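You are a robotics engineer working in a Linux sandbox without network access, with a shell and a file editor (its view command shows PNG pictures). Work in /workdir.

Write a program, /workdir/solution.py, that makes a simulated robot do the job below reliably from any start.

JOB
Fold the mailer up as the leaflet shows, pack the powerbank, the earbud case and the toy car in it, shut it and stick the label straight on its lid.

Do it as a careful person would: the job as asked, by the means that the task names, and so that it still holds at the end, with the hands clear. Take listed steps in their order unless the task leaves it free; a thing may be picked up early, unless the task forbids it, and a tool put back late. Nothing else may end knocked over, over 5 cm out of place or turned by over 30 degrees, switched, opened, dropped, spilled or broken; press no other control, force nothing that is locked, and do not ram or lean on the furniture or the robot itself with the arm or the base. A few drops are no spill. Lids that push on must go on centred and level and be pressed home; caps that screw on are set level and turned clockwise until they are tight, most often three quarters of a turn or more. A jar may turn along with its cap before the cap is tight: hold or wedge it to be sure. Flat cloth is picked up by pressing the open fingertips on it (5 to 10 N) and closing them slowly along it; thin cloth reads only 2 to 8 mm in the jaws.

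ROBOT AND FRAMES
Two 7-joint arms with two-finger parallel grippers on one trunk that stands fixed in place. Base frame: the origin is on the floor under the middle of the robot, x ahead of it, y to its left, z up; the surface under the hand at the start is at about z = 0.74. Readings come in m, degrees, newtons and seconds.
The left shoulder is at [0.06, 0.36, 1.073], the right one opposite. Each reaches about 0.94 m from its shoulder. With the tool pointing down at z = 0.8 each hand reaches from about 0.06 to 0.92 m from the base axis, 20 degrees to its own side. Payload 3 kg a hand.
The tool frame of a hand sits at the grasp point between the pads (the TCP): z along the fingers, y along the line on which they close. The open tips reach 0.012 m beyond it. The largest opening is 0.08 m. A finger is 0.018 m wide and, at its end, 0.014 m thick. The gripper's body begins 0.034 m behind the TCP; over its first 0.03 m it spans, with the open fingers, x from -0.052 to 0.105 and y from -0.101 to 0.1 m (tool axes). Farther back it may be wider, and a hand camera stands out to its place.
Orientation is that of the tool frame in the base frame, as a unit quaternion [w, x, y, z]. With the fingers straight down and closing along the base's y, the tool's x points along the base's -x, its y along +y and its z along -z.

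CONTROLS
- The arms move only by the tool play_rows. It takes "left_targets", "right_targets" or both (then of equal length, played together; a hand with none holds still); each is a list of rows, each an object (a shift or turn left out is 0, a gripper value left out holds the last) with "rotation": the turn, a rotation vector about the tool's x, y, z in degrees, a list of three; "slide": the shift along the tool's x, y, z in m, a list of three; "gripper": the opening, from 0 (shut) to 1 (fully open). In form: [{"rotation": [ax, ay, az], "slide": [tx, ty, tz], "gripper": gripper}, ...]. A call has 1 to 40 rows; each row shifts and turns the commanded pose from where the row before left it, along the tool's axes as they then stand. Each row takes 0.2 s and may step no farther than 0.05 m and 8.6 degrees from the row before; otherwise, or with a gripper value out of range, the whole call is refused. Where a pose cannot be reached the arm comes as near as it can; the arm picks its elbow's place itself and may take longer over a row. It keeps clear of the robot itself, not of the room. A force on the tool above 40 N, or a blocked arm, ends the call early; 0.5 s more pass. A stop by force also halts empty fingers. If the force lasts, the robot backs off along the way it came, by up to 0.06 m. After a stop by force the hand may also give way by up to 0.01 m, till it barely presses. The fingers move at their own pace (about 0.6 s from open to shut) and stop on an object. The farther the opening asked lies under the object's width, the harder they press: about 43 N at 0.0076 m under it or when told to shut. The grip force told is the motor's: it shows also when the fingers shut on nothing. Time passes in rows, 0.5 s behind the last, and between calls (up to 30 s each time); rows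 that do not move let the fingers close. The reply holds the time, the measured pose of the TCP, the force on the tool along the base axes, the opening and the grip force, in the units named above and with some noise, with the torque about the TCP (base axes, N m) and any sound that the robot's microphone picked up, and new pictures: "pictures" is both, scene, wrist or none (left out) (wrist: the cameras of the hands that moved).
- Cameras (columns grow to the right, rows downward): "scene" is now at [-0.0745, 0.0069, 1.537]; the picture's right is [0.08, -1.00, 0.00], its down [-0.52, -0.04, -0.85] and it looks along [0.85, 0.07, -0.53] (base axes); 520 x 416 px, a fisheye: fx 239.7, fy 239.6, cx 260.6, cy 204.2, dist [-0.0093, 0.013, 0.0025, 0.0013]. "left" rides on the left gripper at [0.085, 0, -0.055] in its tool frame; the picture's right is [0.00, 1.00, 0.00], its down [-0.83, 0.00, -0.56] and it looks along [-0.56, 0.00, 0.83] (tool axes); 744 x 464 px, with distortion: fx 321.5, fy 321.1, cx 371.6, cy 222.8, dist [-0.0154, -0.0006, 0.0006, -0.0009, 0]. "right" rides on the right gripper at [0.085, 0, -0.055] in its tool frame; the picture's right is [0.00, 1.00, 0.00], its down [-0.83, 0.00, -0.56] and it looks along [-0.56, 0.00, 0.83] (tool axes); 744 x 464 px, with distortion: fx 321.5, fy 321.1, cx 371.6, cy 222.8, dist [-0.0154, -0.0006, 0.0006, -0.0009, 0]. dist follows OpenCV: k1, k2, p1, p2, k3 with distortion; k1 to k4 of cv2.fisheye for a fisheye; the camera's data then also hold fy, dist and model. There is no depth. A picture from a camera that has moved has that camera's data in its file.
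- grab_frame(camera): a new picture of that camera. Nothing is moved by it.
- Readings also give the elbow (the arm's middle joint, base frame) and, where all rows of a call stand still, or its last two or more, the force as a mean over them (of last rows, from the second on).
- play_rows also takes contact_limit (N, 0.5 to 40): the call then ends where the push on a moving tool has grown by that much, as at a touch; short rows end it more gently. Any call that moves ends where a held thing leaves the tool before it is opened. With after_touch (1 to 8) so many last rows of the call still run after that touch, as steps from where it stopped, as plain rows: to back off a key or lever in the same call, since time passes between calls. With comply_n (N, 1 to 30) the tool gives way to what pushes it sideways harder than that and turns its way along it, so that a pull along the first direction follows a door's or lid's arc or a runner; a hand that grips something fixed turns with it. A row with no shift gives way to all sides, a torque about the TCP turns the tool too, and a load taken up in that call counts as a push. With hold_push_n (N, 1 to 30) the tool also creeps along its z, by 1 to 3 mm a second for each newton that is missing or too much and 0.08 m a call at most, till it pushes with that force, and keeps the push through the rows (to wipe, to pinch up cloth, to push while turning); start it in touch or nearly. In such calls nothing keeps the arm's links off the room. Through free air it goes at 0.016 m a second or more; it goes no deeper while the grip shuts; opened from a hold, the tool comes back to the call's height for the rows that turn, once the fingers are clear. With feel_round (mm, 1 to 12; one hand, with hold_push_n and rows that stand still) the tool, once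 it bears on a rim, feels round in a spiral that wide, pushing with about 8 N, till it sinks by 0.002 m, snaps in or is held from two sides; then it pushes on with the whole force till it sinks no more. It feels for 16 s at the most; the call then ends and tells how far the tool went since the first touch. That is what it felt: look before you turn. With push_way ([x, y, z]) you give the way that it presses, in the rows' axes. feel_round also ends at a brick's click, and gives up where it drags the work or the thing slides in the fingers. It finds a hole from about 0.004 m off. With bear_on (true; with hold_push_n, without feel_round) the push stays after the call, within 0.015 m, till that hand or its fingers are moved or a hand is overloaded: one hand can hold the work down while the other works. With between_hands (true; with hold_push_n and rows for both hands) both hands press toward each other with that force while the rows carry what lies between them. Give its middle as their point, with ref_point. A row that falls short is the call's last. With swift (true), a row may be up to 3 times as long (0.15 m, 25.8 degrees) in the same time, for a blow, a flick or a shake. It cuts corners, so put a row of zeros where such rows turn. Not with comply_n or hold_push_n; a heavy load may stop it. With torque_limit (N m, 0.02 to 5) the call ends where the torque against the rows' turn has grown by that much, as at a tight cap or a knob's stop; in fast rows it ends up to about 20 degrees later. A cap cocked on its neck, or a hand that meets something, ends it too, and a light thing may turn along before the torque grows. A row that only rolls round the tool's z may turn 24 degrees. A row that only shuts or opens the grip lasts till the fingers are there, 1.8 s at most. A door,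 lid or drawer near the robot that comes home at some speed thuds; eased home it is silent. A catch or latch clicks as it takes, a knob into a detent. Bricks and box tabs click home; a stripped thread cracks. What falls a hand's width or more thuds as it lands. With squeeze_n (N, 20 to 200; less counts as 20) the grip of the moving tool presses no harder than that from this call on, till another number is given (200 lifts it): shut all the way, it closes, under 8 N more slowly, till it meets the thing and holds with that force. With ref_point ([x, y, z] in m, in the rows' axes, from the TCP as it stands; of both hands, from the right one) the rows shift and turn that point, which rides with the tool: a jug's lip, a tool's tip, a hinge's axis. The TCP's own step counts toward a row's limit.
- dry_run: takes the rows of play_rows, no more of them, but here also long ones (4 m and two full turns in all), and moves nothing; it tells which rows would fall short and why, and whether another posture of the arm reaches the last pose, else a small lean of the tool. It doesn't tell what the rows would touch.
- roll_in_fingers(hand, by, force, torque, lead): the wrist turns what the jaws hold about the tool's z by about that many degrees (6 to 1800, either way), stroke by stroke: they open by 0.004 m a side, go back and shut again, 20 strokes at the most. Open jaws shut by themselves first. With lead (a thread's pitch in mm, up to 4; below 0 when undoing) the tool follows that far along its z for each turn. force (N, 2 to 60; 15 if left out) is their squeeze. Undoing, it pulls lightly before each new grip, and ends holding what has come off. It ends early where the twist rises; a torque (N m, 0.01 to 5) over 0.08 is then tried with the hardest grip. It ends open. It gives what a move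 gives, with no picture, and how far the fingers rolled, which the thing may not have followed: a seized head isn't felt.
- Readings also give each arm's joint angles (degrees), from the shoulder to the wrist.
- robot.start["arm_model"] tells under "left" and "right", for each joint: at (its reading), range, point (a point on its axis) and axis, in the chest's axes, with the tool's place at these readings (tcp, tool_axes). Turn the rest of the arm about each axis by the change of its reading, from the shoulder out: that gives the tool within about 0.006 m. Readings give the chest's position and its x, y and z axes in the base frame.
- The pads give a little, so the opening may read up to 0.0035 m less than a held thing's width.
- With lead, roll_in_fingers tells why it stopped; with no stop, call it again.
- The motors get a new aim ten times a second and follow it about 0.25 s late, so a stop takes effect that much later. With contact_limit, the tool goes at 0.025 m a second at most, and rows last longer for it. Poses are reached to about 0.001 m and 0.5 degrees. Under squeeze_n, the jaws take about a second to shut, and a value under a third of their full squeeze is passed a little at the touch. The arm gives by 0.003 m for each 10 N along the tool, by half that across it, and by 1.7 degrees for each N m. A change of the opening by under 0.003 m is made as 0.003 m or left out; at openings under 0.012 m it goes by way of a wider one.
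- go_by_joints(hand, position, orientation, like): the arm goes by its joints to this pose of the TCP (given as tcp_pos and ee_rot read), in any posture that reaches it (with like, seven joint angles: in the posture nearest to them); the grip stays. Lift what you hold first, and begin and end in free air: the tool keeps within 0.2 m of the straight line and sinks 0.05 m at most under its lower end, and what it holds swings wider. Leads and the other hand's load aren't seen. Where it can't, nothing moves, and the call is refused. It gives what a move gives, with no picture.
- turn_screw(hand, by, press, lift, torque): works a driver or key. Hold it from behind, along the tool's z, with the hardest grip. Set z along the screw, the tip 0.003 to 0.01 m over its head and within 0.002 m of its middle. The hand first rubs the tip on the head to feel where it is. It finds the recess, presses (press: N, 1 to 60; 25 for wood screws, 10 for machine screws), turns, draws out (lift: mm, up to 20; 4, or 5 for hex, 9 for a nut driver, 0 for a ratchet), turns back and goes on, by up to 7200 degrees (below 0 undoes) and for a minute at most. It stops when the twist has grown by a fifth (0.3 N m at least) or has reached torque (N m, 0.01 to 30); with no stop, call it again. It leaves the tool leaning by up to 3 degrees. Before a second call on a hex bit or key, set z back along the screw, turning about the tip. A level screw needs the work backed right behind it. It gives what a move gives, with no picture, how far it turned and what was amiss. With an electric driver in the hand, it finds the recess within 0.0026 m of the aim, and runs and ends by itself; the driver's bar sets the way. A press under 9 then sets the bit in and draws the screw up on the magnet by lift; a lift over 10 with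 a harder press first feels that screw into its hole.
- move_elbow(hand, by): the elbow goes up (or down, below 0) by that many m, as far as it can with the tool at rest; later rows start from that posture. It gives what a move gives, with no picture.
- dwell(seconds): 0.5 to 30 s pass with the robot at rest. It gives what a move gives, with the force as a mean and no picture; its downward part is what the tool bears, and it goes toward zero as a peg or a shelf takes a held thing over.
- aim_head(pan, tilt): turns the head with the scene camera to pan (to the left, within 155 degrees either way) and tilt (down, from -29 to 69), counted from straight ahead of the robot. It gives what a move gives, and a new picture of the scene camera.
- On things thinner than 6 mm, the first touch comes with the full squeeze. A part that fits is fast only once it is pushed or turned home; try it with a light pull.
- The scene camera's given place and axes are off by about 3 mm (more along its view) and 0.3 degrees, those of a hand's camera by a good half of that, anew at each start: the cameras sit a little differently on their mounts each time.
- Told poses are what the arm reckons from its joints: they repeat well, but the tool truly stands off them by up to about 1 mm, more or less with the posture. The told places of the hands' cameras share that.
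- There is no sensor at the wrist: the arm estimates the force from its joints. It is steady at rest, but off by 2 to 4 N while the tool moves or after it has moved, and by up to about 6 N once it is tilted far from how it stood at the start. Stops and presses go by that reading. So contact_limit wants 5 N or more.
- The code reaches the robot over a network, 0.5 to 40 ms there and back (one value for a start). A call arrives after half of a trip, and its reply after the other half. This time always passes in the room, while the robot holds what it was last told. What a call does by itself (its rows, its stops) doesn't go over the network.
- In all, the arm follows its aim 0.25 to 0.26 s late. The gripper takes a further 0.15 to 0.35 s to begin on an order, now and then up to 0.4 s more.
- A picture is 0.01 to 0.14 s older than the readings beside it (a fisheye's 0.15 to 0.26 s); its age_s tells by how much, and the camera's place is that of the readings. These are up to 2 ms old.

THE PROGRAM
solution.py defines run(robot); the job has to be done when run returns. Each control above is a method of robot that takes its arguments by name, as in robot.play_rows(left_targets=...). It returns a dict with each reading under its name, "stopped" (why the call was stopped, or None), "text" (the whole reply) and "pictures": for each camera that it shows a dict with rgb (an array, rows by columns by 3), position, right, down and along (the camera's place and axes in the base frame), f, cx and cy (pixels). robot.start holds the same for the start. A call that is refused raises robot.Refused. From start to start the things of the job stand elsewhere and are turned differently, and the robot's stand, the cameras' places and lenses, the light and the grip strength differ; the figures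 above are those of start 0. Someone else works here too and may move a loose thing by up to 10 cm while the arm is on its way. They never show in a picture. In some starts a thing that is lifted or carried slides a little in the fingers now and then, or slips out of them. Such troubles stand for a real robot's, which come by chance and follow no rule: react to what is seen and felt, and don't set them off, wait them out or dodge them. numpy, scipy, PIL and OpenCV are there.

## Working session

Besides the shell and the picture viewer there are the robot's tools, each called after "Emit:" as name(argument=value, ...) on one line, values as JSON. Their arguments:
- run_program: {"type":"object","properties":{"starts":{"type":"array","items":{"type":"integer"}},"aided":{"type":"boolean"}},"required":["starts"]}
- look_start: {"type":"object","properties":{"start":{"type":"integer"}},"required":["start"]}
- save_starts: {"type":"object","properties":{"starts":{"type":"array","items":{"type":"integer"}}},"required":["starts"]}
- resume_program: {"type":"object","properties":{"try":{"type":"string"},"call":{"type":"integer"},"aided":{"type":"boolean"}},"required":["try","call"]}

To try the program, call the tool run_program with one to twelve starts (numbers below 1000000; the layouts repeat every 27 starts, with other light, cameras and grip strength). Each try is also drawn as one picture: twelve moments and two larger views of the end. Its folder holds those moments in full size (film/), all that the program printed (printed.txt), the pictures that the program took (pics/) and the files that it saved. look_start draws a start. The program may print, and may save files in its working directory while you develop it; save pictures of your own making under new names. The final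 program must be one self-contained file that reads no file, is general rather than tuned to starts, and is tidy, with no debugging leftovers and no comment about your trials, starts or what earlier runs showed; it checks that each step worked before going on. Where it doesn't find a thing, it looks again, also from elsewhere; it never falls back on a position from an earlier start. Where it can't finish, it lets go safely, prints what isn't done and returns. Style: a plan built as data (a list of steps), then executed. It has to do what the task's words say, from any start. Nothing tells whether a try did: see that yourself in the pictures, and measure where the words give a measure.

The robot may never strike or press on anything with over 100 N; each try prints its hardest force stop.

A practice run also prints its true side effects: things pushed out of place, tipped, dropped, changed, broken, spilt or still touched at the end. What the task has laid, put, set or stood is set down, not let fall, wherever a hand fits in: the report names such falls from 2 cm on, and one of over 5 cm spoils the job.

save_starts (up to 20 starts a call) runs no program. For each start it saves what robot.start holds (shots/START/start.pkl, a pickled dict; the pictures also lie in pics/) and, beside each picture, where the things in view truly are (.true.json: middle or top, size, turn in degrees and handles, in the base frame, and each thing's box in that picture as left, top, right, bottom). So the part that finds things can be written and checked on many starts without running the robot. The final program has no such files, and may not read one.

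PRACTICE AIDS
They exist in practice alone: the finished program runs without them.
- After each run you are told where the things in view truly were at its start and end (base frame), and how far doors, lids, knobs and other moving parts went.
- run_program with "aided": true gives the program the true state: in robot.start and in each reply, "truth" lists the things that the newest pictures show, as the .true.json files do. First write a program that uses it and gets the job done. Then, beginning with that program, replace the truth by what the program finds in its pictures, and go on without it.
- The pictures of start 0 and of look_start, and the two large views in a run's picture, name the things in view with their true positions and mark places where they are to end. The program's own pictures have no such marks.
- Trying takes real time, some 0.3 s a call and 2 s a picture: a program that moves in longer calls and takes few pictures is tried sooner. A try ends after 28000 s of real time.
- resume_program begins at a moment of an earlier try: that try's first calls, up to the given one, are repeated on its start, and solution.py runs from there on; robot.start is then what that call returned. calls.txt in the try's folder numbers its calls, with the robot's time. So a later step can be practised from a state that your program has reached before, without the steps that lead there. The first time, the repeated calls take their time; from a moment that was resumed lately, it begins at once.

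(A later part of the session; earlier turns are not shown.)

```bash
cd /workdir && ls && wc -l src/*.py
```

```text
dev
last
pics
runs
sheet
shots
solution.py
src
start0
v
  124 src/a_geometry.py
  129 src/b_motion.py
  190 src/c_vision.py
   50 src/d_mailer.py
   87 src/d_room.py
   80 src/e_job.py
  109 src/e_prepare.py
  275 src/f_fold.py
   23 src/g_pack.py
  110 src/h_shut.py
  113 src/i_label.py
   60 src/j_plan.py
 1350 total
```

```bash
cd /workdir && cat src/a_geometry.py src/b_motion.py src/c_vision.py
```

```text
"""Fold a card mailer, pack three things in it, shut it and stick a label on its lid.

Lengths are in mm and angles in degrees. Most moves are given in the mailer's frame: its origin lies on
the table under the middle of the base, u runs to the right, v toward the lid and w up. They are written
for the right hand and mirrored for the left one. PLAN, at the end of the file, lists the steps.
"""
import re
from collections import namedtuple
from functools import partial

import cv2
import numpy as np
from scipy.ndimage import binary_propagation, map_coordinates
from scipy.optimize import least_squares
from scipy.spatial.transform import Rotation

# ------------------------------------------------------------------------------------------ geometry

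X, Y, Z = np.eye(3)
RIGHT, LEFT = 1, -1
BACK, FRONT = 1, -1
SIDE = {RIGHT: 'right', LEFT: 'left'}
END = {BACK: 'back', FRONT: 'front'}
TABLE = 740       # height of the table top
CARD = 2.8        # thickness of the card
MID = CARD / 2    # the creases turn about the middle of the card
TIP = 12          # reach of the fingertips beyond the TCP
FINGER = 14       # thickness of a fingertip
OPEN = 80         # widest opening of the jaws
GIVE = 0.32       # what the arm gives along the tool for each newton


def sind(angle):
    return np.sin(np.radians(angle))


def cosd(angle):
    return np.cos(np.radians(angle))


def wrap(angle, period=360):
    return (angle + period / 2) % period - period / 2


def ramp(x, x0, x1, y0, y1):
    return float(np.interp(x, [x0, x1], [y0, y1]))


def sweep(start, end, step):
    """Evenly spaced values from start to end, at most step apart."""
    return np.linspace(start, end, int(np.ceil(abs(end - start) / step)) + 1)


def rot(axis, angle):
    return cv2.Rodrigues(np.radians(angle) * np.asarray(axis, float))[0]


class Pose:
    """A place p and axes R; for a tool also the opening of the jaws (None leaves it as it is)."""

    def __init__(self, p, R=np.eye(3), gap=None):
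        self.p, self.R, self.gap = np.array(p, float), R, gap

    def __mul__(self, inner):
        return Pose(self.outer(inner.p), self.R @ inner.R, inner.gap)

    def outer(self, points):
        """Points given in these axes, in the frame that the pose itself is given in."""
        return self.p + np.asarray(points, float) @ self.R.T

    def inner(self, points):
        return (np.asarray(points, float) - self.p) @ self.R

    def inverse(self):
        return Pose(-self.p @ self.R, self.R.T)

    def moved(self, shift):
        return Pose(self.p + shift, self.R, self.gap)

    def turned(self, pivot, axis, angle):
        turn = rot(axis, angle)
        return Pose(pivot + turn @ (self.p - pivot), turn @ self.R, self.gap)

    def opened(self, gap):
        return Pose(self.p, self.R, gap)

    def on_side(self, side):
        """The pose as it is for the right hand, or its mirror image for the left."""
        return Pose(self.p * (side, 1, 1), np.diag([side, 1, 1]) @ self.R @ np.diag([1, side, 1]), self.gap)

    def toward(self, goal, pace, turn=8):
        """Poses on the straight way to goal, at most pace mm and turn degrees apart."""
        twist = Rotation.from_matrix(self.R.T @ goal.R).as_rotvec(degrees=True)
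        count = max(1, int(np.ceil(max(np.linalg.norm(goal.p - self.p) / pace, np.linalg.norm(twist) / turn))))
        return [Pose(self.p + (goal.p - self.p) * k / count, self.R @ rot(twist, k / count), goal.gap)
                for k in range(1, count + 1)]

    @property
    def yaw(self):
        return np.degrees(np.arctan2(self.R[1, 0], self.R[0, 0]))


def on_table(x, y, yaw=-90):
    """A frame on the table top; at the usual yaw its u runs to the robot's right and its v away from it."""
    return Pose((x, y, TABLE), rot(Z, yaw))


def tool(point, yaw=0, lean=0, pitch=0, at=(0, 0, TIP), gap=None):
    """The pose that puts the tool's own point `at` on `point`.

    At yaw 0 the fingers point down and close along u with the camera in front; at 90 the camera is on the
    outer side. lean tips the top of the hand outward and pitch tips it away from the robot.
    """
    R = rot(X, -pitch) @ rot(Y, lean) @ rot(Z, yaw) @ np.array([[0., -1, 0], [-1, 0, 0], [0, 0, -1]])
    return Pose(point - R @ at, R, gap)


def pushing(point, way, yaw, lean, pitch, gap, finger=0):
    """The pose that puts the foremost corner along `way` of one fingertip (or of the shut pair) on `point`."""
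    corner = np.clip(4 * way @ tool(point, yaw, lean, pitch).R, -1, 1)
    middle, half = (finger * (gap + FINGER) / 2, FINGER / 2) if finger else (0, FINGER)
    return tool(point, yaw, lean, pitch, (9 * corner[0], middle + half * corner[1], TIP), gap)


# -------------------------------------------------------------------------------------------- motion

class Trouble(Exception):
    """Something did not go as planned."""


class Arms:
    """Turns poses in the base frame into the robot's calls and keeps the latest readings."""

    def __init__(self, robot):
        self.robot, self.reply = robot, robot.start
        self.aim = {}
        self.aim_where_they_are()

    def measured(self, name):
        w, x, y, z = self.reply[name + '_ee_rot']
        return Pose(1000 * np.array(self.reply[name + '_tcp_pos']), Rotation.from_quat([x, y, z, w]).as_matrix())

    def aim_where_they_are(self):
        self.aim = {name: self.measured(name) for name in SIDE.values()}

    def rows(self, name, poses):
        rows = []
        for before, pose in zip([self.aim[name]] + poses, poses):
            step = before.inverse() * pose
            rows.append({'slide': (step.p / 1000).tolist(),
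                         'rotation': Rotation.from_matrix(step.R).as_rotvec(degrees=True).tolist()})
            if pose.gap is not None:
                rows[-1]['gripper'] = float(np.clip(pose.gap / OPEN, 0, 1))
        return rows

    def play(self, paths, **options):
        """Play one pose a row for each named hand. Tells whether a touch that was asked for ended the move."""
        while any(paths.values()):
            part = {name: poses[:40] for name, poses in paths.items()}
            rows = {name + '_targets': self.rows(name, poses) for name, poses in part.items()}
            self.reply = self.robot.play_rows(**rows, **options)
            stopped, played = self.reply['stopped'], 40
            if not stopped and 'out of reach' not in self.reply['text']:
                self.aim.update({name: poses[-1].opened(None) for name, poses in part.items()})
            else:
                self.aim_where_they_are()
                if not stopped:
                    raise Trouble('a pose is out of reach')
                if 'as much as was asked' in stopped:
                    return True
                if 'left the tool' not in stopped:
                    raise Trouble(stopped)
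                # Card that slides off a finger is reported like a lost load; real loads are checked by width.
                played = max(1, int(re.search(r'row (\d+)', stopped).group(1)) - 1)
            paths = {name: poses[played:] for name, poses in paths.items()}
        return False

    def swing(self, name, pose, posture):
        """Go to the pose by the joints, in the posture nearest to the given one."""
        x, y, z, w = Rotation.from_matrix(pose.R).as_quat().tolist()
        try:
            self.reply = self.robot.go_by_joints(hand=name, position=(pose.p / 1000).tolist(),
                                                 orientation=[w, x, y, z], like=[float(q) for q in posture])
        except self.robot.Refused as refusal:
            raise Trouble(str(refusal)) from refusal
        self.aim[name] = pose.opened(None)
        if self.reply['stopped']:
            self.aim_where_they_are()
            raise Trouble(self.reply['stopped'])


class Hand:
    """One hand working in a frame; its poses are mirrored if it is the left one."""

    def __init__(self, arms, side, frame):
        self.arms, self.side, self.frame, self.name = arms, side, frame, SIDE[side]

    def in_base(self, pose):
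        return self.frame * pose.on_side(self.side)

    @property
    def aim(self):
        return (self.frame.inverse() * self.arms.aim[self.name]).on_side(self.side)

    @property
    def measured(self):
        return (self.frame.inverse() * self.arms.measured(self.name)).on_side(self.side)

    @property
    def width(self):
        return 1000 * self.arms.reply[self.name + '_width']

    def path(self, poses, pace):
        rows = [self.aim]
        for pose in poses:
            rows += rows[-1].toward(pose, pace)
        return [self.in_base(pose) for pose in rows[1:]]

    def go(self, *poses, pace=40, **options):
        """Move through the poses at no more than pace mm a row."""
        return self.arms.play({self.name: self.path(poses, pace)}, **options)

    def follow(self, pose_at, values, pace=40):
        self.go(*map(pose_at, values), pace=pace)

    def can_reach(self, poses):
        rows = self.arms.rows(self.name, self.path(poses, 20))
        text = self.arms.robot.dry_run(**{self.name + '_targets': rows})['text']
        return 'short' not in text

    def swing(self, pose, posture):
        self.arms.swing(self.name, self.in_base(pose), posture)

    def rise(self, height, pace=20):
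        self.go(self.aim.moved(height * Z), pace=pace)

    def grip(self, gap):
        self.go(self.aim.opened(gap))

    def pinch(self, thinnest=0.8, thickest=6):
        """Shut the jaws and make sure that they have met something of the right thickness."""
        self.grip(0)
        if not thinnest <= self.width <= thickest:
            raise Trouble(f'the {self.name} jaws closed to {self.width:.1f} mm')


def together(hands, routes, pace=40):
    """Move both hands at once, each through its own poses; the one that is done first waits."""
    paths = {hand.name: hand.path(route, pace) for hand, route in zip(hands, routes)}
    count = max(map(len, paths.values()))
    hands[0].arms.play({name: path + path[-1:] * (count - len(path)) for name, path in paths.items()})


# -------------------------------------------------------------------------------------------- seeing

Block = namedtuple('Block', 'name colour size rounding')
POWERBANK = Block('powerbank', 'white', (36, 78, 21), 5)
EARBUD_CASE = Block('earbud case', 'pink', (44, 58, 23), 9)
TOY_CAR = Block('toy car', 'red', (27, 70, 19), 7)
THINGS = (POWERBANK, EARBUD_CASE, TOY_CAR)
LABEL = Block('label', 'white', (62, 86, 0), 0)
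FEEDER_TOP = 75


def rectangle(u0, u1, v0, v1):
    return np.array([(u0, v0, 0), (u1, v0, 0), (u1, v1, 0), (u0, v1, 0)], float)


def along_outline(corners, spacing):
    """Points spread along a closed outline, and the direction of the outline at each."""
    points, ways = [], []
    for a, b in zip(corners, np.roll(corners, -1, 0)):
        length = np.linalg.norm(b - a)
        count = max(1, round(length / spacing))
        points += [a + (b - a) * (k + 0.5) / count for k in range(count)]
        ways += [(b - a) / length] * count
    return np.array(points), np.array(ways)


def colour_masks(rgb):
    """Masks of the colours that matter, judged against the table's wood so that a colour cast drops out."""
    r, g, b = np.moveaxis(np.log(rgb + 8), -1, 0)
    tints = np.stack([r - g, b - g, np.log(rgb.mean(-1) + 8)], -1)
    woody = np.all((tints > (0.05, -0.7, 4.2)) & (tints < (0.36, -0.13, 5.6)), -1)
    red, blue, bright = np.moveaxis(tints - (np.median(tints[woody], 0) if woody.any() else (0.17, -0.3, 5)), -1, 0)
    masks = {'wood': (abs(red) < 0.13) & (blue < 0.12) & (bright > -0.9),
             'teal': red < -0.6,
             'white': (blue > 0.12) & (abs(red + 0.17) < 0.2) & (bright > -0.5),
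             'pink': (blue > 0.18) & (abs(red - 0.4) < 0.3),
             'red': binary_propagation((red > 0.9) & (bright > -1.2), mask=red > 0.4),
             'dark': (bright < -0.75) & (abs(red + 0.3) < 0.3)}
    return {name: (mask & rgb.any(-1)).astype(np.uint8) for name, mask in masks.items()}


class Picture:
    """A picture with the place and lens of its camera."""

    def __init__(self, data, mount):
        self.data, self.rgb = data, data['rgb'].astype(np.float32)
        axes = np.stack([data['right'], data['down'], data['along']], 1)
        self.told = Pose(1000 * np.array(data['position']), Rotation.from_matrix(axes).as_matrix())
        self.pose = self.told * mount

    def project(self, points, pose=None):
        x, y, z = np.moveaxis((pose or self.pose).inner(points), -1, 0)
        k = self.data['dist']
        if self.data['model'] == 'fisheye':
            radius = np.hypot(x, y) + 1e-9
            angle = np.arctan2(radius, z)
            scale = angle * np.polyval([*k[3::-1], 1], angle ** 2) / radius
            x, y = x * scale, y * scale
        else:
            x, y = x / np.maximum(z, 1), y / np.maximum(z, 1)
            r2 = np.minimum(x * x + y * y, 4)
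            scale = np.polyval([k[4], k[1], k[0], 1], r2) + 2 * np.clip(k[2] * y + k[3] * x, -0.02, 0.02)
            x, y = x * scale + k[3] * r2, y * scale + k[2] * r2
        return np.stack([self.data['f'] * x + self.data['cx'], self.data['fy'] * y + self.data['cy']], -1)


class Eyes:
    def __init__(self, robot):
        self.robot = robot
        self.mounts = {name: Pose((0, 0, 0)) for name in ('scene', 'left', 'right')}

    def picture(self, camera):
        return Picture(self.robot.grab_frame(camera=camera)['pictures'][camera], self.mounts[camera])


class TopView:
    """A picture redrawn as a map of a level plane `height` above the table: columns are x, rows are y."""

    def __init__(self, picture, middle=(620, 100), half=(480, 820), cell=4, height=0):
        self.picture, self.cell, self.height = picture, cell, height
        self.corner = np.array(middle[:2], float) - half
        cells = np.stack(np.meshgrid(*[np.arange(2 * h // cell + 1) for h in half]), -1)
        pixels = picture.project(np.insert(self.places(cells), 2, TABLE + height, -1)).astype(np.float32)
        self.rgb = cv2.remap(cv2.GaussianBlur(picture.rgb, (0, 0), 0.6), pixels, None, cv2.INTER_LINEAR)
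        self.masks = colour_masks(self.rgb)

    def places(self, cells):
        return self.corner + cells * self.cell

    def cells(self, points):
        return np.round((np.asarray(points)[..., :2] - self.corner) / self.cell).astype(np.int32)

    def without_slivers(self, mask, width):
        size = 2 * round(width / self.cell / 2) + 1
        return cv2.morphologyEx(mask, cv2.MORPH_OPEN, cv2.getStructuringElement(cv2.MORPH_ELLIPSE, (size, size)))

    def painted(self, outlines):
        mask = np.zeros(self.rgb.shape[:2], np.uint8)
        for outline in outlines:
            cv2.fillPoly(mask, [self.cells(outline)], 1)
        return mask

    def outlines(self, mask):
        return [self.places(c[:, 0]) for c in cv2.findContours(mask, cv2.RETR_EXTERNAL, cv2.CHAIN_APPROX_NONE)[0]]

    def patches(self, colour, width):
        """Outlines of the patches of a colour, their holes filled and all parts narrower than width cut off."""
        return self.outlines(self.without_slivers(self.painted(self.outlines(self.masks[colour])), width))

    def distances(self, mask):
        """For each cell the distance to the mask; below zero inside it."""
        return self.cell * (cv2.distanceTransform(1 - mask, cv2.DIST_L2, 5) - cv2.distanceTransform(mask, cv2.DIST_L2, 5))

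    def read(self, grid, points):
        columns, rows = np.moveaxis(self.cells(points), -1, 0)
        return grid[np.clip(rows, 0, grid.shape[0] - 1), np.clip(columns, 0, grid.shape[1] - 1)]


def fit_block(view, outline, block):
    """The frame (v along its length) in which the block best shows this outline, and the misfit in mm."""
    ways = np.array([(cosd(a), sind(a)) for a in range(0, 360, 10)])
    seen, middle = (outline @ ways.T).max(0), np.append(outline.mean(0), TABLE + view.height)
    corners = (np.array(block.size) / 2 - block.rounding) * (np.indices((2, 2, 2)).reshape(3, -1).T * 2 - 1)
    eye, fits = view.picture.pose.p, []
    for yaw in range(-180, 0):
        rays = Pose(middle, rot(Z, yaw)).outer(corners) - eye
        shadow = eye + rays * (middle[2] - eye[2]) / rays[:, 2:]
        excess = seen - (shadow[:, :2] @ ways.T).max(0) - block.rounding
        shift = 2 * excess @ ways / len(ways)
        excess -= ways @ shift
        fits.append((excess.std(), abs(excess.mean()), *(middle[:2] + shift), yaw))
    uneven, oversize, *place = min(fits)
    return on_table(*place), uneven + oversize / 2


def find_block(picture, block, floor=0, **window):
    """Where a block lies on a level `floor` above the table, or None if the picture doesn't show it."""
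    view = TopView(picture, height=floor + block.size[2] / 2, **window)
    width, length = block.size[:2]
    ring = along_outline(rectangle(-width / 2 - 22, width / 2 + 22, -length / 2 - 22, length / 2 + 22), 5)[0]
    ground, share = (view.masks['dark'], 0.2) if floor == FEEDER_TOP else (view.masks['wood'] | view.masks['teal'], 0.45)
    best, least = None, 5 + view.cell / 2
    for outline in view.patches(block.colour, width / 3):
        frame, misfit = fit_block(view, outline, block)
        if misfit < least and view.read(ground, frame.outer(ring)).mean() > share:
            best, least = frame, misfit
    return best


def falling_edges(image, pixels, normals, reach):
    """How far along each normal the image falls most steeply, and how steeply."""
    offsets = np.arange(-reach - 1, reach + 1.1, 0.25)
    samples = pixels[:, None] + offsets[:, None] * normals[:, None]
    profiles = map_coordinates(image, [samples[..., 1], samples[..., 0]], order=1, mode='nearest')
    falls, offsets = profiles[:, :-8] - profiles[:, 8:], offsets[4:-4]
    best = (falls * (1 - 0.3 * abs(offsets) / reach)).argmax(1)
    steepest = falls[np.arange(len(best)), best]
    weights = np.maximum(falls - 0.6 * steepest[:, None], 0) * (abs(offsets - offsets[best, None]) < 2) + 1e-9
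    return weights @ offsets / weights.sum(1), np.where(abs(offsets[best]) < reach, steepest, 0)


def image_normals(picture, points, ways):
    """Pixels of points on edges, and unit normals of those edges in the picture."""
    pixels = picture.project(points)
    along = picture.project(points + ways) - pixels
    return pixels, along[:, ::-1] * (1, -1) / (np.linalg.norm(along, axis=1, keepdims=True) + 1e-9)


def refine_label(picture, frame, reaches=(5, 3), hanging=False):
    """Fit the label's outline, from a frame in its middle, to its edges. Gives None if they are not there.

    The label may shift and turn in its own plane; one that hangs in the fingers may also droop.
    """
    def placed(fit):
        return frame * Pose((fit[0], fit[1], 0), rot(Z, fit[2])).turned(-27 * Y, X, fit[3] * hanging)

    def misses(fit):
        across = ((picture.project(placed(fit).outer(points)) - pixels) * normals).sum(1)
        return np.append((across - offsets) * (falls > 8), 0.05 * fit)

    points, ways = along_outline(rectangle(-31, 31, -43, 43), 3)
    white, fit = cv2.GaussianBlur(picture.rgb.min(2), (0, 0), 0.8), np.zeros(4)
    for reach in reaches:
        pixels, normals = image_normals(picture, placed(fit).outer(points), ways @ placed(fit).R.T)
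        normals *= np.sign(((pixels - pixels.mean(0)) * normals).sum(1, keepdims=True))
        offsets, falls = falling_edges(white, pixels, normals, reach)
        fit = least_squares(misses, fit, loss='cauchy', f_scale=reach / 4).x
    return placed(fit) if np.mean((abs(misses(fit)[:-4]) < 1.5) & (falls > 8)) > 0.45 else None
```

```bash
cd /workdir && cat src/d_mailer.py src/d_room.py src/e_job.py src/e_prepare.py
```

```text
# -------------------------------------------------------------------------------- seeing the mailer

Panel = namedtuple('Panel', 'name parent pivot axis outline')


def list_panels():
    """The panels of the flat blank; each is folded up about `axis` through `pivot`."""
    def shape(corners, side=1, end=1):
        return np.array([(side * u, end * v, 0) for u, v in corners], float)

    ear = [(100, 62), (155, 62), (155, 103.5), (130, 116.5), (100, 119)]
    wing = [(92, 126), (106, 130), (119, 136), (130, 145), (139, 156), (144, 166), (146, 175), (146, 212), (92, 230)]
    flap = [(87, 236.5), (87, 273.5), (81, 287.5), (67, 293.5)]
    panels = [Panel('base', None, None, None, rectangle(-103, 103, -59, 59))]
    for end, name in END.items():
        panels += [Panel(f'{name} wall', 'base', 59 * end * Y, end * X, rectangle(-100, 100, 59 * end, 122 * end))]
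        panels += [Panel(f'{SIDE[side]} {name} ear', f'{name} wall', 100 * side * X, -side * Y, shape(ear, side, end))
                   for side in SIDE]
    panels += [Panel('lid', 'back wall', 122 * Y, X, rectangle(-92, 92, 122, 236.5)),
               Panel('tuck flap', 'lid', 236.5 * Y, X, np.vstack([shape(flap), shape(flap[::-1], LEFT)]))]
    for side, name in SIDE.items():
        out, axis = side * X, -side * Y
        panels += [
            Panel(f'{name} lid wing', 'lid', 92 * out, axis, shape(wing, side)),
            Panel(f'{name} outer wall', 'base', 103 * out, axis, rectangle(103 * side, 166 * side, -60.5, 60.5)),
            Panel(f'{name} wall top', f'{name} outer wall', 166 * out, axis, rectangle(166 * side, 173 * side, -56, 56)),
            Panel(f'{name} inner wall', f'{name} wall top', 173 * out, axis,
                  shape([(173, -56), (234, -53), (234, 53), (173, 56)], side))]
    return panels


PANELS = list_panels()
CREASES = [panel.name for panel in PANELS[1:]]


def find_blank(picture):
    """Roughly where the flat blank lies, or None."""
    view, reach = TopView(picture, cell=8, half=(640, 800)), 40
    teal, fits = view.masks['teal'].astype(np.float32), []
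    for yaw in range(-180, 180, 2):
        stamp = np.zeros((2 * reach + 1, 2 * reach + 1), np.float32)
        for panel in PANELS:
            corners = (panel.outline @ rot(Z, yaw).T)[:, :2] / view.cell + reach
            cv2.fillConvexPoly(stamp, np.round(16 * corners).astype(np.int32), 1, shift=4)
        _, match, _, corner = cv2.minMaxLoc(cv2.matchTemplate(teal, stamp, cv2.TM_CCOEFF_NORMED))
        fits.append((match, *view.places(np.array(corner) + reach), yaw))
    match, *place = max(fits)
    return on_table(*place) if match > 0.75 else None


# ------------------------------------------------------------------------------- room on the table

def zone(right, left=None):
    """An area round the mailer, from the (u, v) corners of its two halves, listed from front to back."""
    return np.array([(u, v, 0) for u, v in right] + [(-u, v, 0) for u, v in (left or right)[::-1]], float)


BLANK = zone([(155, -122), (160, -62), (237, -54), (237, 54), (160, 62), (146, 215), (85, 293)])
BACK_FOLD_ZONE = zone([(325, -122), (325, 25), (248, 30), (248, 102), (146, 215), (85, 293)],
                      [(250, -122), (250, 350), (70, 360)])
WORK_ZONE = zone([(355, -190), (390, -85), (355, 15), (322, 25), (305, 100), (240, 105), (240, 190), (100, 200)])
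LOW_WORK_ZONE = zone([(345, -190), (345, 15), (305, 90), (255, 175), (200, 280), (85, 293)])
MIDDLE_OF_BLANK = Pose((0, 20, 0))


class Room:
    """A map of the table top: its front edge, what stands on it for good, and the places to work at."""

    def __init__(self, picture, blank, things, label):
        self.view = view = TopView(picture)
        wood = view.masks['wood']
        across = slice(*view.cells([(0, -400), (0, 400)])[:, 1])
        shade = np.median(np.log(view.rgb[across, :, 1] + 1), 0)
        first = np.argmax((wood | view.masks['teal'])[across].mean(0) > 0.8)
        self.edge = view.corner[0] + view.cell * (first - 2 + np.argmax(np.gradient(shade)[first - 2:first + 10]))
        self.top = view.painted([rectangle(self.edge, 2000, -2000, 2000)])
        loose = view.distances(view.painted([blank.outer(BLANK)]) | self.taken_by(things)) < 24
        fixed = view.without_slivers(self.top & (1 - wood) & ~loose, 16)
        self.clearance = view.distances(fixed | view.painted([label.outer(rectangle(-60, 60, -20, 98)),
                                                              label.outer(rectangle(-31, 31, -43, 43))]))
        nearest = self.edge + 78
        self.at_edge = self.place_for(BLANK, (max(self.edge + 90, 400), 20), nearest, self.edge + 102)
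        self.for_back_fold = self.place_for(BACK_FOLD_ZONE, (460, 60), max(nearest, 390), 560)
        self.for_work = self.place_for(WORK_ZONE, (500, 20), max(nearest, 470), 560)

    def taken_by(self, things):
        return self.view.painted([frame.outer(rectangle(-0.5, 0.5, -0.5, 0.5) * thing.size)
                                  for thing, frame in things.items()])

    def place_for(self, area, wish, nearest, farthest):
        """The mailer's frame nearest to the wish at which this area round it is free."""
        points = np.vstack([along_outline(area * size, 10)[0] for size in (1, 0.8, 0.6)])

        def worth(frame):
            free = self.view.read(self.clearance, frame.outer(points)).min()
            return min(free, 14) - 0.1 * np.linalg.norm(frame.p[:2] - wish)

        return max((on_table(x, y) for x in sweep(nearest, farthest, 6) for y in sweep(-30, 180, 6)), key=worth)

    def route(self, blank, things):
        """Frames, a few mm apart, through which the flat blank slides to the table's edge without touching anything."""
        def leg(a, b):
            count = int(np.hypot(np.linalg.norm((b - a)[:2]), 2.1 * (b - a)[2]) / 3.5)
            return list(np.linspace(a, b, count + 2)[1:])

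        def worth(places):
            free = [self.view.read(clearance, (on_table(*place) * back).outer(rim)).min() for place in places[::3]]
            return -np.square(np.minimum(free, 24) - 24).sum() / 20 - len(places)

        clearance = np.minimum(self.clearance, self.view.distances(self.taken_by(things))) if things else self.clearance
        rim, back = along_outline(BLANK, 15)[0], MIDDLE_OF_BLANK.inverse()
        goal = np.array([*(self.at_edge * MIDDLE_OF_BLANK).p[:2], -90])
        start = np.array([*(blank * MIDDLE_OF_BLANK).p[:2], wrap(blank.yaw + 90) - 90])
        options = [leg(start, goal)] if abs(start[2] - goal[2]) < 60 else []
        for spot in [start[:2]] + [(self.edge + x, y) for x in (130, 170, 210) for y in range(-40, 181, 40)]:
            before, after = np.array([*spot, start[2]]), np.array([*spot, goal[2]])
            options.append(leg(start, before) + leg(before, after) + leg(after, goal))
        return [on_table(*place) * back for place in max(options, key=worth)]

    def needed(self, blank):
        """Distances from all that the blank and the low parts of the hands will sweep over."""
        areas = [frame.outer(BLANK) for frame in self.route(blank, {})[::3]]
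        for a, b in ((self.at_edge, self.for_back_fold), (self.for_back_fold, self.for_work)):
            areas += [frame.outer(BLANK) for frame in a.toward(b, 15)]
        areas += [self.for_back_fold.outer(rectangle(-200, 0, 0, 280)), self.for_work.outer(LOW_WORK_ZONE)]
        return self.view.distances(self.view.painted(areas))

    def spot_aside(self, frame, needed, others):
        """The nearest free spot within the left hand's easy reach at which a thing is out of the way."""
        places = self.view.places(np.indices(needed.shape)[::-1].transpose(1, 2, 0))
        reach = np.linalg.norm(places - (60, 360), axis=-1)
        spare = np.min([needed - 60, self.clearance - 90, places[..., 0] - self.edge - 60, reach - 340, 740 - reach,
                        self.view.distances(self.taken_by(others)) - 62], 0)
        worth = np.minimum(spare, 0) - 0.02 * np.linalg.norm(places - frame.p[:2], axis=-1)
        return on_table(*places[np.unravel_index(worth.argmax(), worth.shape)])


# ------------------------------------------------------------------------------- the state of the job

UPRIGHT_POSTURE = (0, -15, 0, 130, 0, 65, 0)


class Job:
    """What is known of the table and the mailer, and the means to look again."""

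    def __init__(self, robot):
        self.arms, self.eyes = Arms(robot), Eyes(robot)
        self.room = self.box = self.label = None
        self.angles = dict.fromkeys(CREASES, 0.0)
        self.things = {}

    def hand(self, side, frame=None):
        return Hand(self.arms, side, frame or self.box)

    def hands(self, side, frame=None):
        """The hand of this side and the other one."""
        return self.hand(side, frame), self.hand(-side, frame)

    @property
    def lid_tilt(self):
        return self.angles['back wall'] + self.angles['lid'] - 90

    def raise_hands(self, ahead=0):
        """Bring both hands high up, out of the head camera's view of the table."""
        hands = self.hands(RIGHT, on_table(480, 0))
        together(hands, [[Pose((*hand.aim.p[:2], max(hand.aim.p[2], 280)), hand.aim.R),
                          tool((360 - ahead / 2, ahead, 420 - ahead / 2), gap=OPEN)] for hand in hands])
        for hand in hands:
            self.untwist(hand)

    def is_twisted(self, hand):
        joints = self.arms.reply[hand.name + '_joint angles']
        return max(abs(joints[0]), abs(joints[2])) > 85 or abs(joints[4]) > 120

    def untwist(self, hand):
        if self.is_twisted(hand):
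            hand.swing(hand.aim, UPRIGHT_POSTURE)

    def step_back(self, tall):
        """Bring the hands to both sides of the mailer, from where their cameras see it."""
        hands = self.hands(RIGHT, on_table(max(self.box.p[0], 460), self.box.p[1]))
        view = tool((215, -25, 250), 80, 10, gap=OPEN) if tall else tool((215, -25, 190), 80, 18, gap=OPEN)
        routes = []
        for hand in hands:
            u, v, w = hand.aim.p
            route = [Pose((u, v, max(w, 150)), hand.aim.R), Pose((max(u, 200), 0, max(w, 150)), hand.aim.R)]
            if self.is_twisted(hand):
                hand.go(*route, tool((300, 0, 340), 30))
                self.untwist(hand)
                route = []
            routes.append(route + [view])
        together(hands, routes)

    def look(self, expected=None):
        """Measure where the mailer lies and how its creases stand; `expected` holds those that have moved."""
        guess = {**self.angles, **(expected or {})}
        self.step_back(tall=guess['back wall'] > 75 and guess['lid'] < 30)
        self.measure(guess, list(expected or ()))

    def measure(self, guess, moved, cameras=('left', 'right')):
        pass

    def search(self, find, what):
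        """Look for something with each camera, then again from high up and from farther ahead."""
        for ahead in (None, 0, 170):
            if ahead is not None:
                self.raise_hands(ahead)
            for camera in ('scene', 'left', 'right'):
                found = find(self.eyes.picture(camera))
                if found:
                    return found
        raise Trouble(f'the {what} is not to be seen')

    def find(self, block, floor=0):
        return self.search(partial(find_block, block=block, floor=floor), block.name)


# ------------------------------------------------------------------------------ preparing the table

CARRY = 110                                           # height of the fingertips on the way with a thing
GRIP_HEIGHT = {POWERBANK: 10, EARBUD_CASE: 10, TOY_CAR: 9}


def survey(job):
    """Find everything and map the table."""
    job.raise_hands()
    picture = job.eyes.picture('scene')
    job.box = find_blank(picture) or job.search(find_blank, 'mailer')
    job.label = find_block(picture, LABEL, FEEDER_TOP) or job.find(LABEL, FEEDER_TOP)
    job.things = {thing: find_block(picture, thing) or job.find(thing) for thing in THINGS}
    job.room = Room(picture, job.box, job.things, job.label)


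def take_thing(job, thing):
    """Pick a thing up with the left hand, after a close look at where it lies now. Gives that hand."""
    width = thing.size[0]
    for _ in range(5):
        hand = job.hand(LEFT, job.things[thing])
        hand.go(tool(CARRY * Z, gap=OPEN), tool(75 * Z))
        seen = find_block(job.eyes.picture('left'), thing, middle=hand.frame.p, half=(170, 170), cell=1)
        job.things[thing] = seen or job.find(thing)
        if not seen or np.linalg.norm(seen.p - hand.frame.p) > 30:
            continue
        hand.frame = on_table(*seen.p[:2], hand.frame.yaw + wrap(seen.yaw - hand.frame.yaw, 180))
        hand.go(tool(36 * Z, gap=width + 16), pace=10)
        if not hand.go(tool(GRIP_HEIGHT[thing] * Z), pace=3, contact_limit=8):
            hand.grip(0)
            hand.rise(12, pace=6)
            if holds(hand, thing):
                return hand
            hand.rise(-12, pace=4)
            hand.grip(width + 16)
        hand.rise(60)
    raise Trouble(f'the {thing.name} could not be picked up')


def holds(hand, thing):
    return abs(hand.width - thing.size[0]) < 7


def carry(job, thing, frame, route):
    """Take a thing along a route of fingertip places in the frame and let go of it at the last one."""
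    for _ in range(4):
        hand = take_thing(job, thing)
        hand.go(tool(route[0][2] * Z), pace=20)
        hand.frame = frame
        for point in route[:-1]:
            if holds(hand, thing):
                hand.go(tool(np.array(point)), pace=30)
        if holds(hand, thing):
            hand.go(tool(np.array(route[-1])), pace=3, contact_limit=8)
            hand.grip(thing.size[0] + 6)
            hand.go(tool((*route[-1][:2], CARRY)), pace=20)
            return
        hand.go(Pose((*hand.aim.p[:2], CARRY), hand.aim.R, OPEN))
        if is_packed(job, thing):
            return
        job.things[thing] = job.find(thing)
    raise Trouble(f'the {thing.name} keeps slipping out of the fingers')


def clear_work_area(job):
    """Set aside those things that the blank or the hands would run into."""
    needed = job.room.needed(job.box)

    def room_left(thing):
        return job.room.view.read(needed, job.things[thing].outer(rectangle(-0.5, 0.5, -0.5, 0.5) * thing.size)).min()

    for thing in sorted(THINGS, key=room_left, reverse=True):
        if room_left(thing) < 15:
            others = {other: frame for other, frame in job.things.items() if other != thing}
            spot = job.room.spot_aside(job.things[thing], needed, others)
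            carry(job, thing, spot, [(0, 0, 48), (0, 0, 24), (0, 0, GRIP_HEIGHT[thing] + 1)])
            job.things[thing] = spot
    job.look()


def drag_blank(job, route):
    """Press on the flat blank with both hands and draw it through the frames of the route."""
    def pressing(height):
        return tool((118, 0, CARD + height), 90, gap=0)

    middle, turn = job.box * MIDDLE_OF_BLANK, wrap(route[-1].yaw - job.box.yaw)
    stance = job.box.inverse() * on_table(*middle.p[:2], -90 - turn / 2)
    hands = job.hands(RIGHT, job.box * stance)
    together(hands, [[pressing(90), pressing(20)]] * 2)
    together(hands, [[pressing(4)]] * 2, pace=8)
    together(hands, [[pressing(-10 * GIVE)]] * 2, pace=1.2)
    job.arms.play({hand.name: [frame * stance * hand.aim.on_side(hand.side) for frame in route] for hand in hands})
    job.box = route[-1]
    together(job.hands(RIGHT, job.box * stance), [[pressing(8)]] * 2, pace=3)


def square_blank(job):
    """Slide and turn the blank until it lies square with its front wall over the table's edge."""
    for _ in range(6):
        off = job.room.at_edge.inverse() * job.box
        if abs(off.p[0]) < 20 and abs(off.p[1]) < 7 and abs(off.yaw) < 4:
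            return
        route = job.room.route(job.box, job.things)
        stroke = abs(off.yaw) / np.ceil(abs(off.yaw) / 70 + 1e-6) + 0.1
        drag_blank(job, [frame for frame in route if abs(wrap(frame.yaw - job.box.yaw)) <= stroke])
        job.look()
    raise Trouble('the blank does not follow the hands')
```

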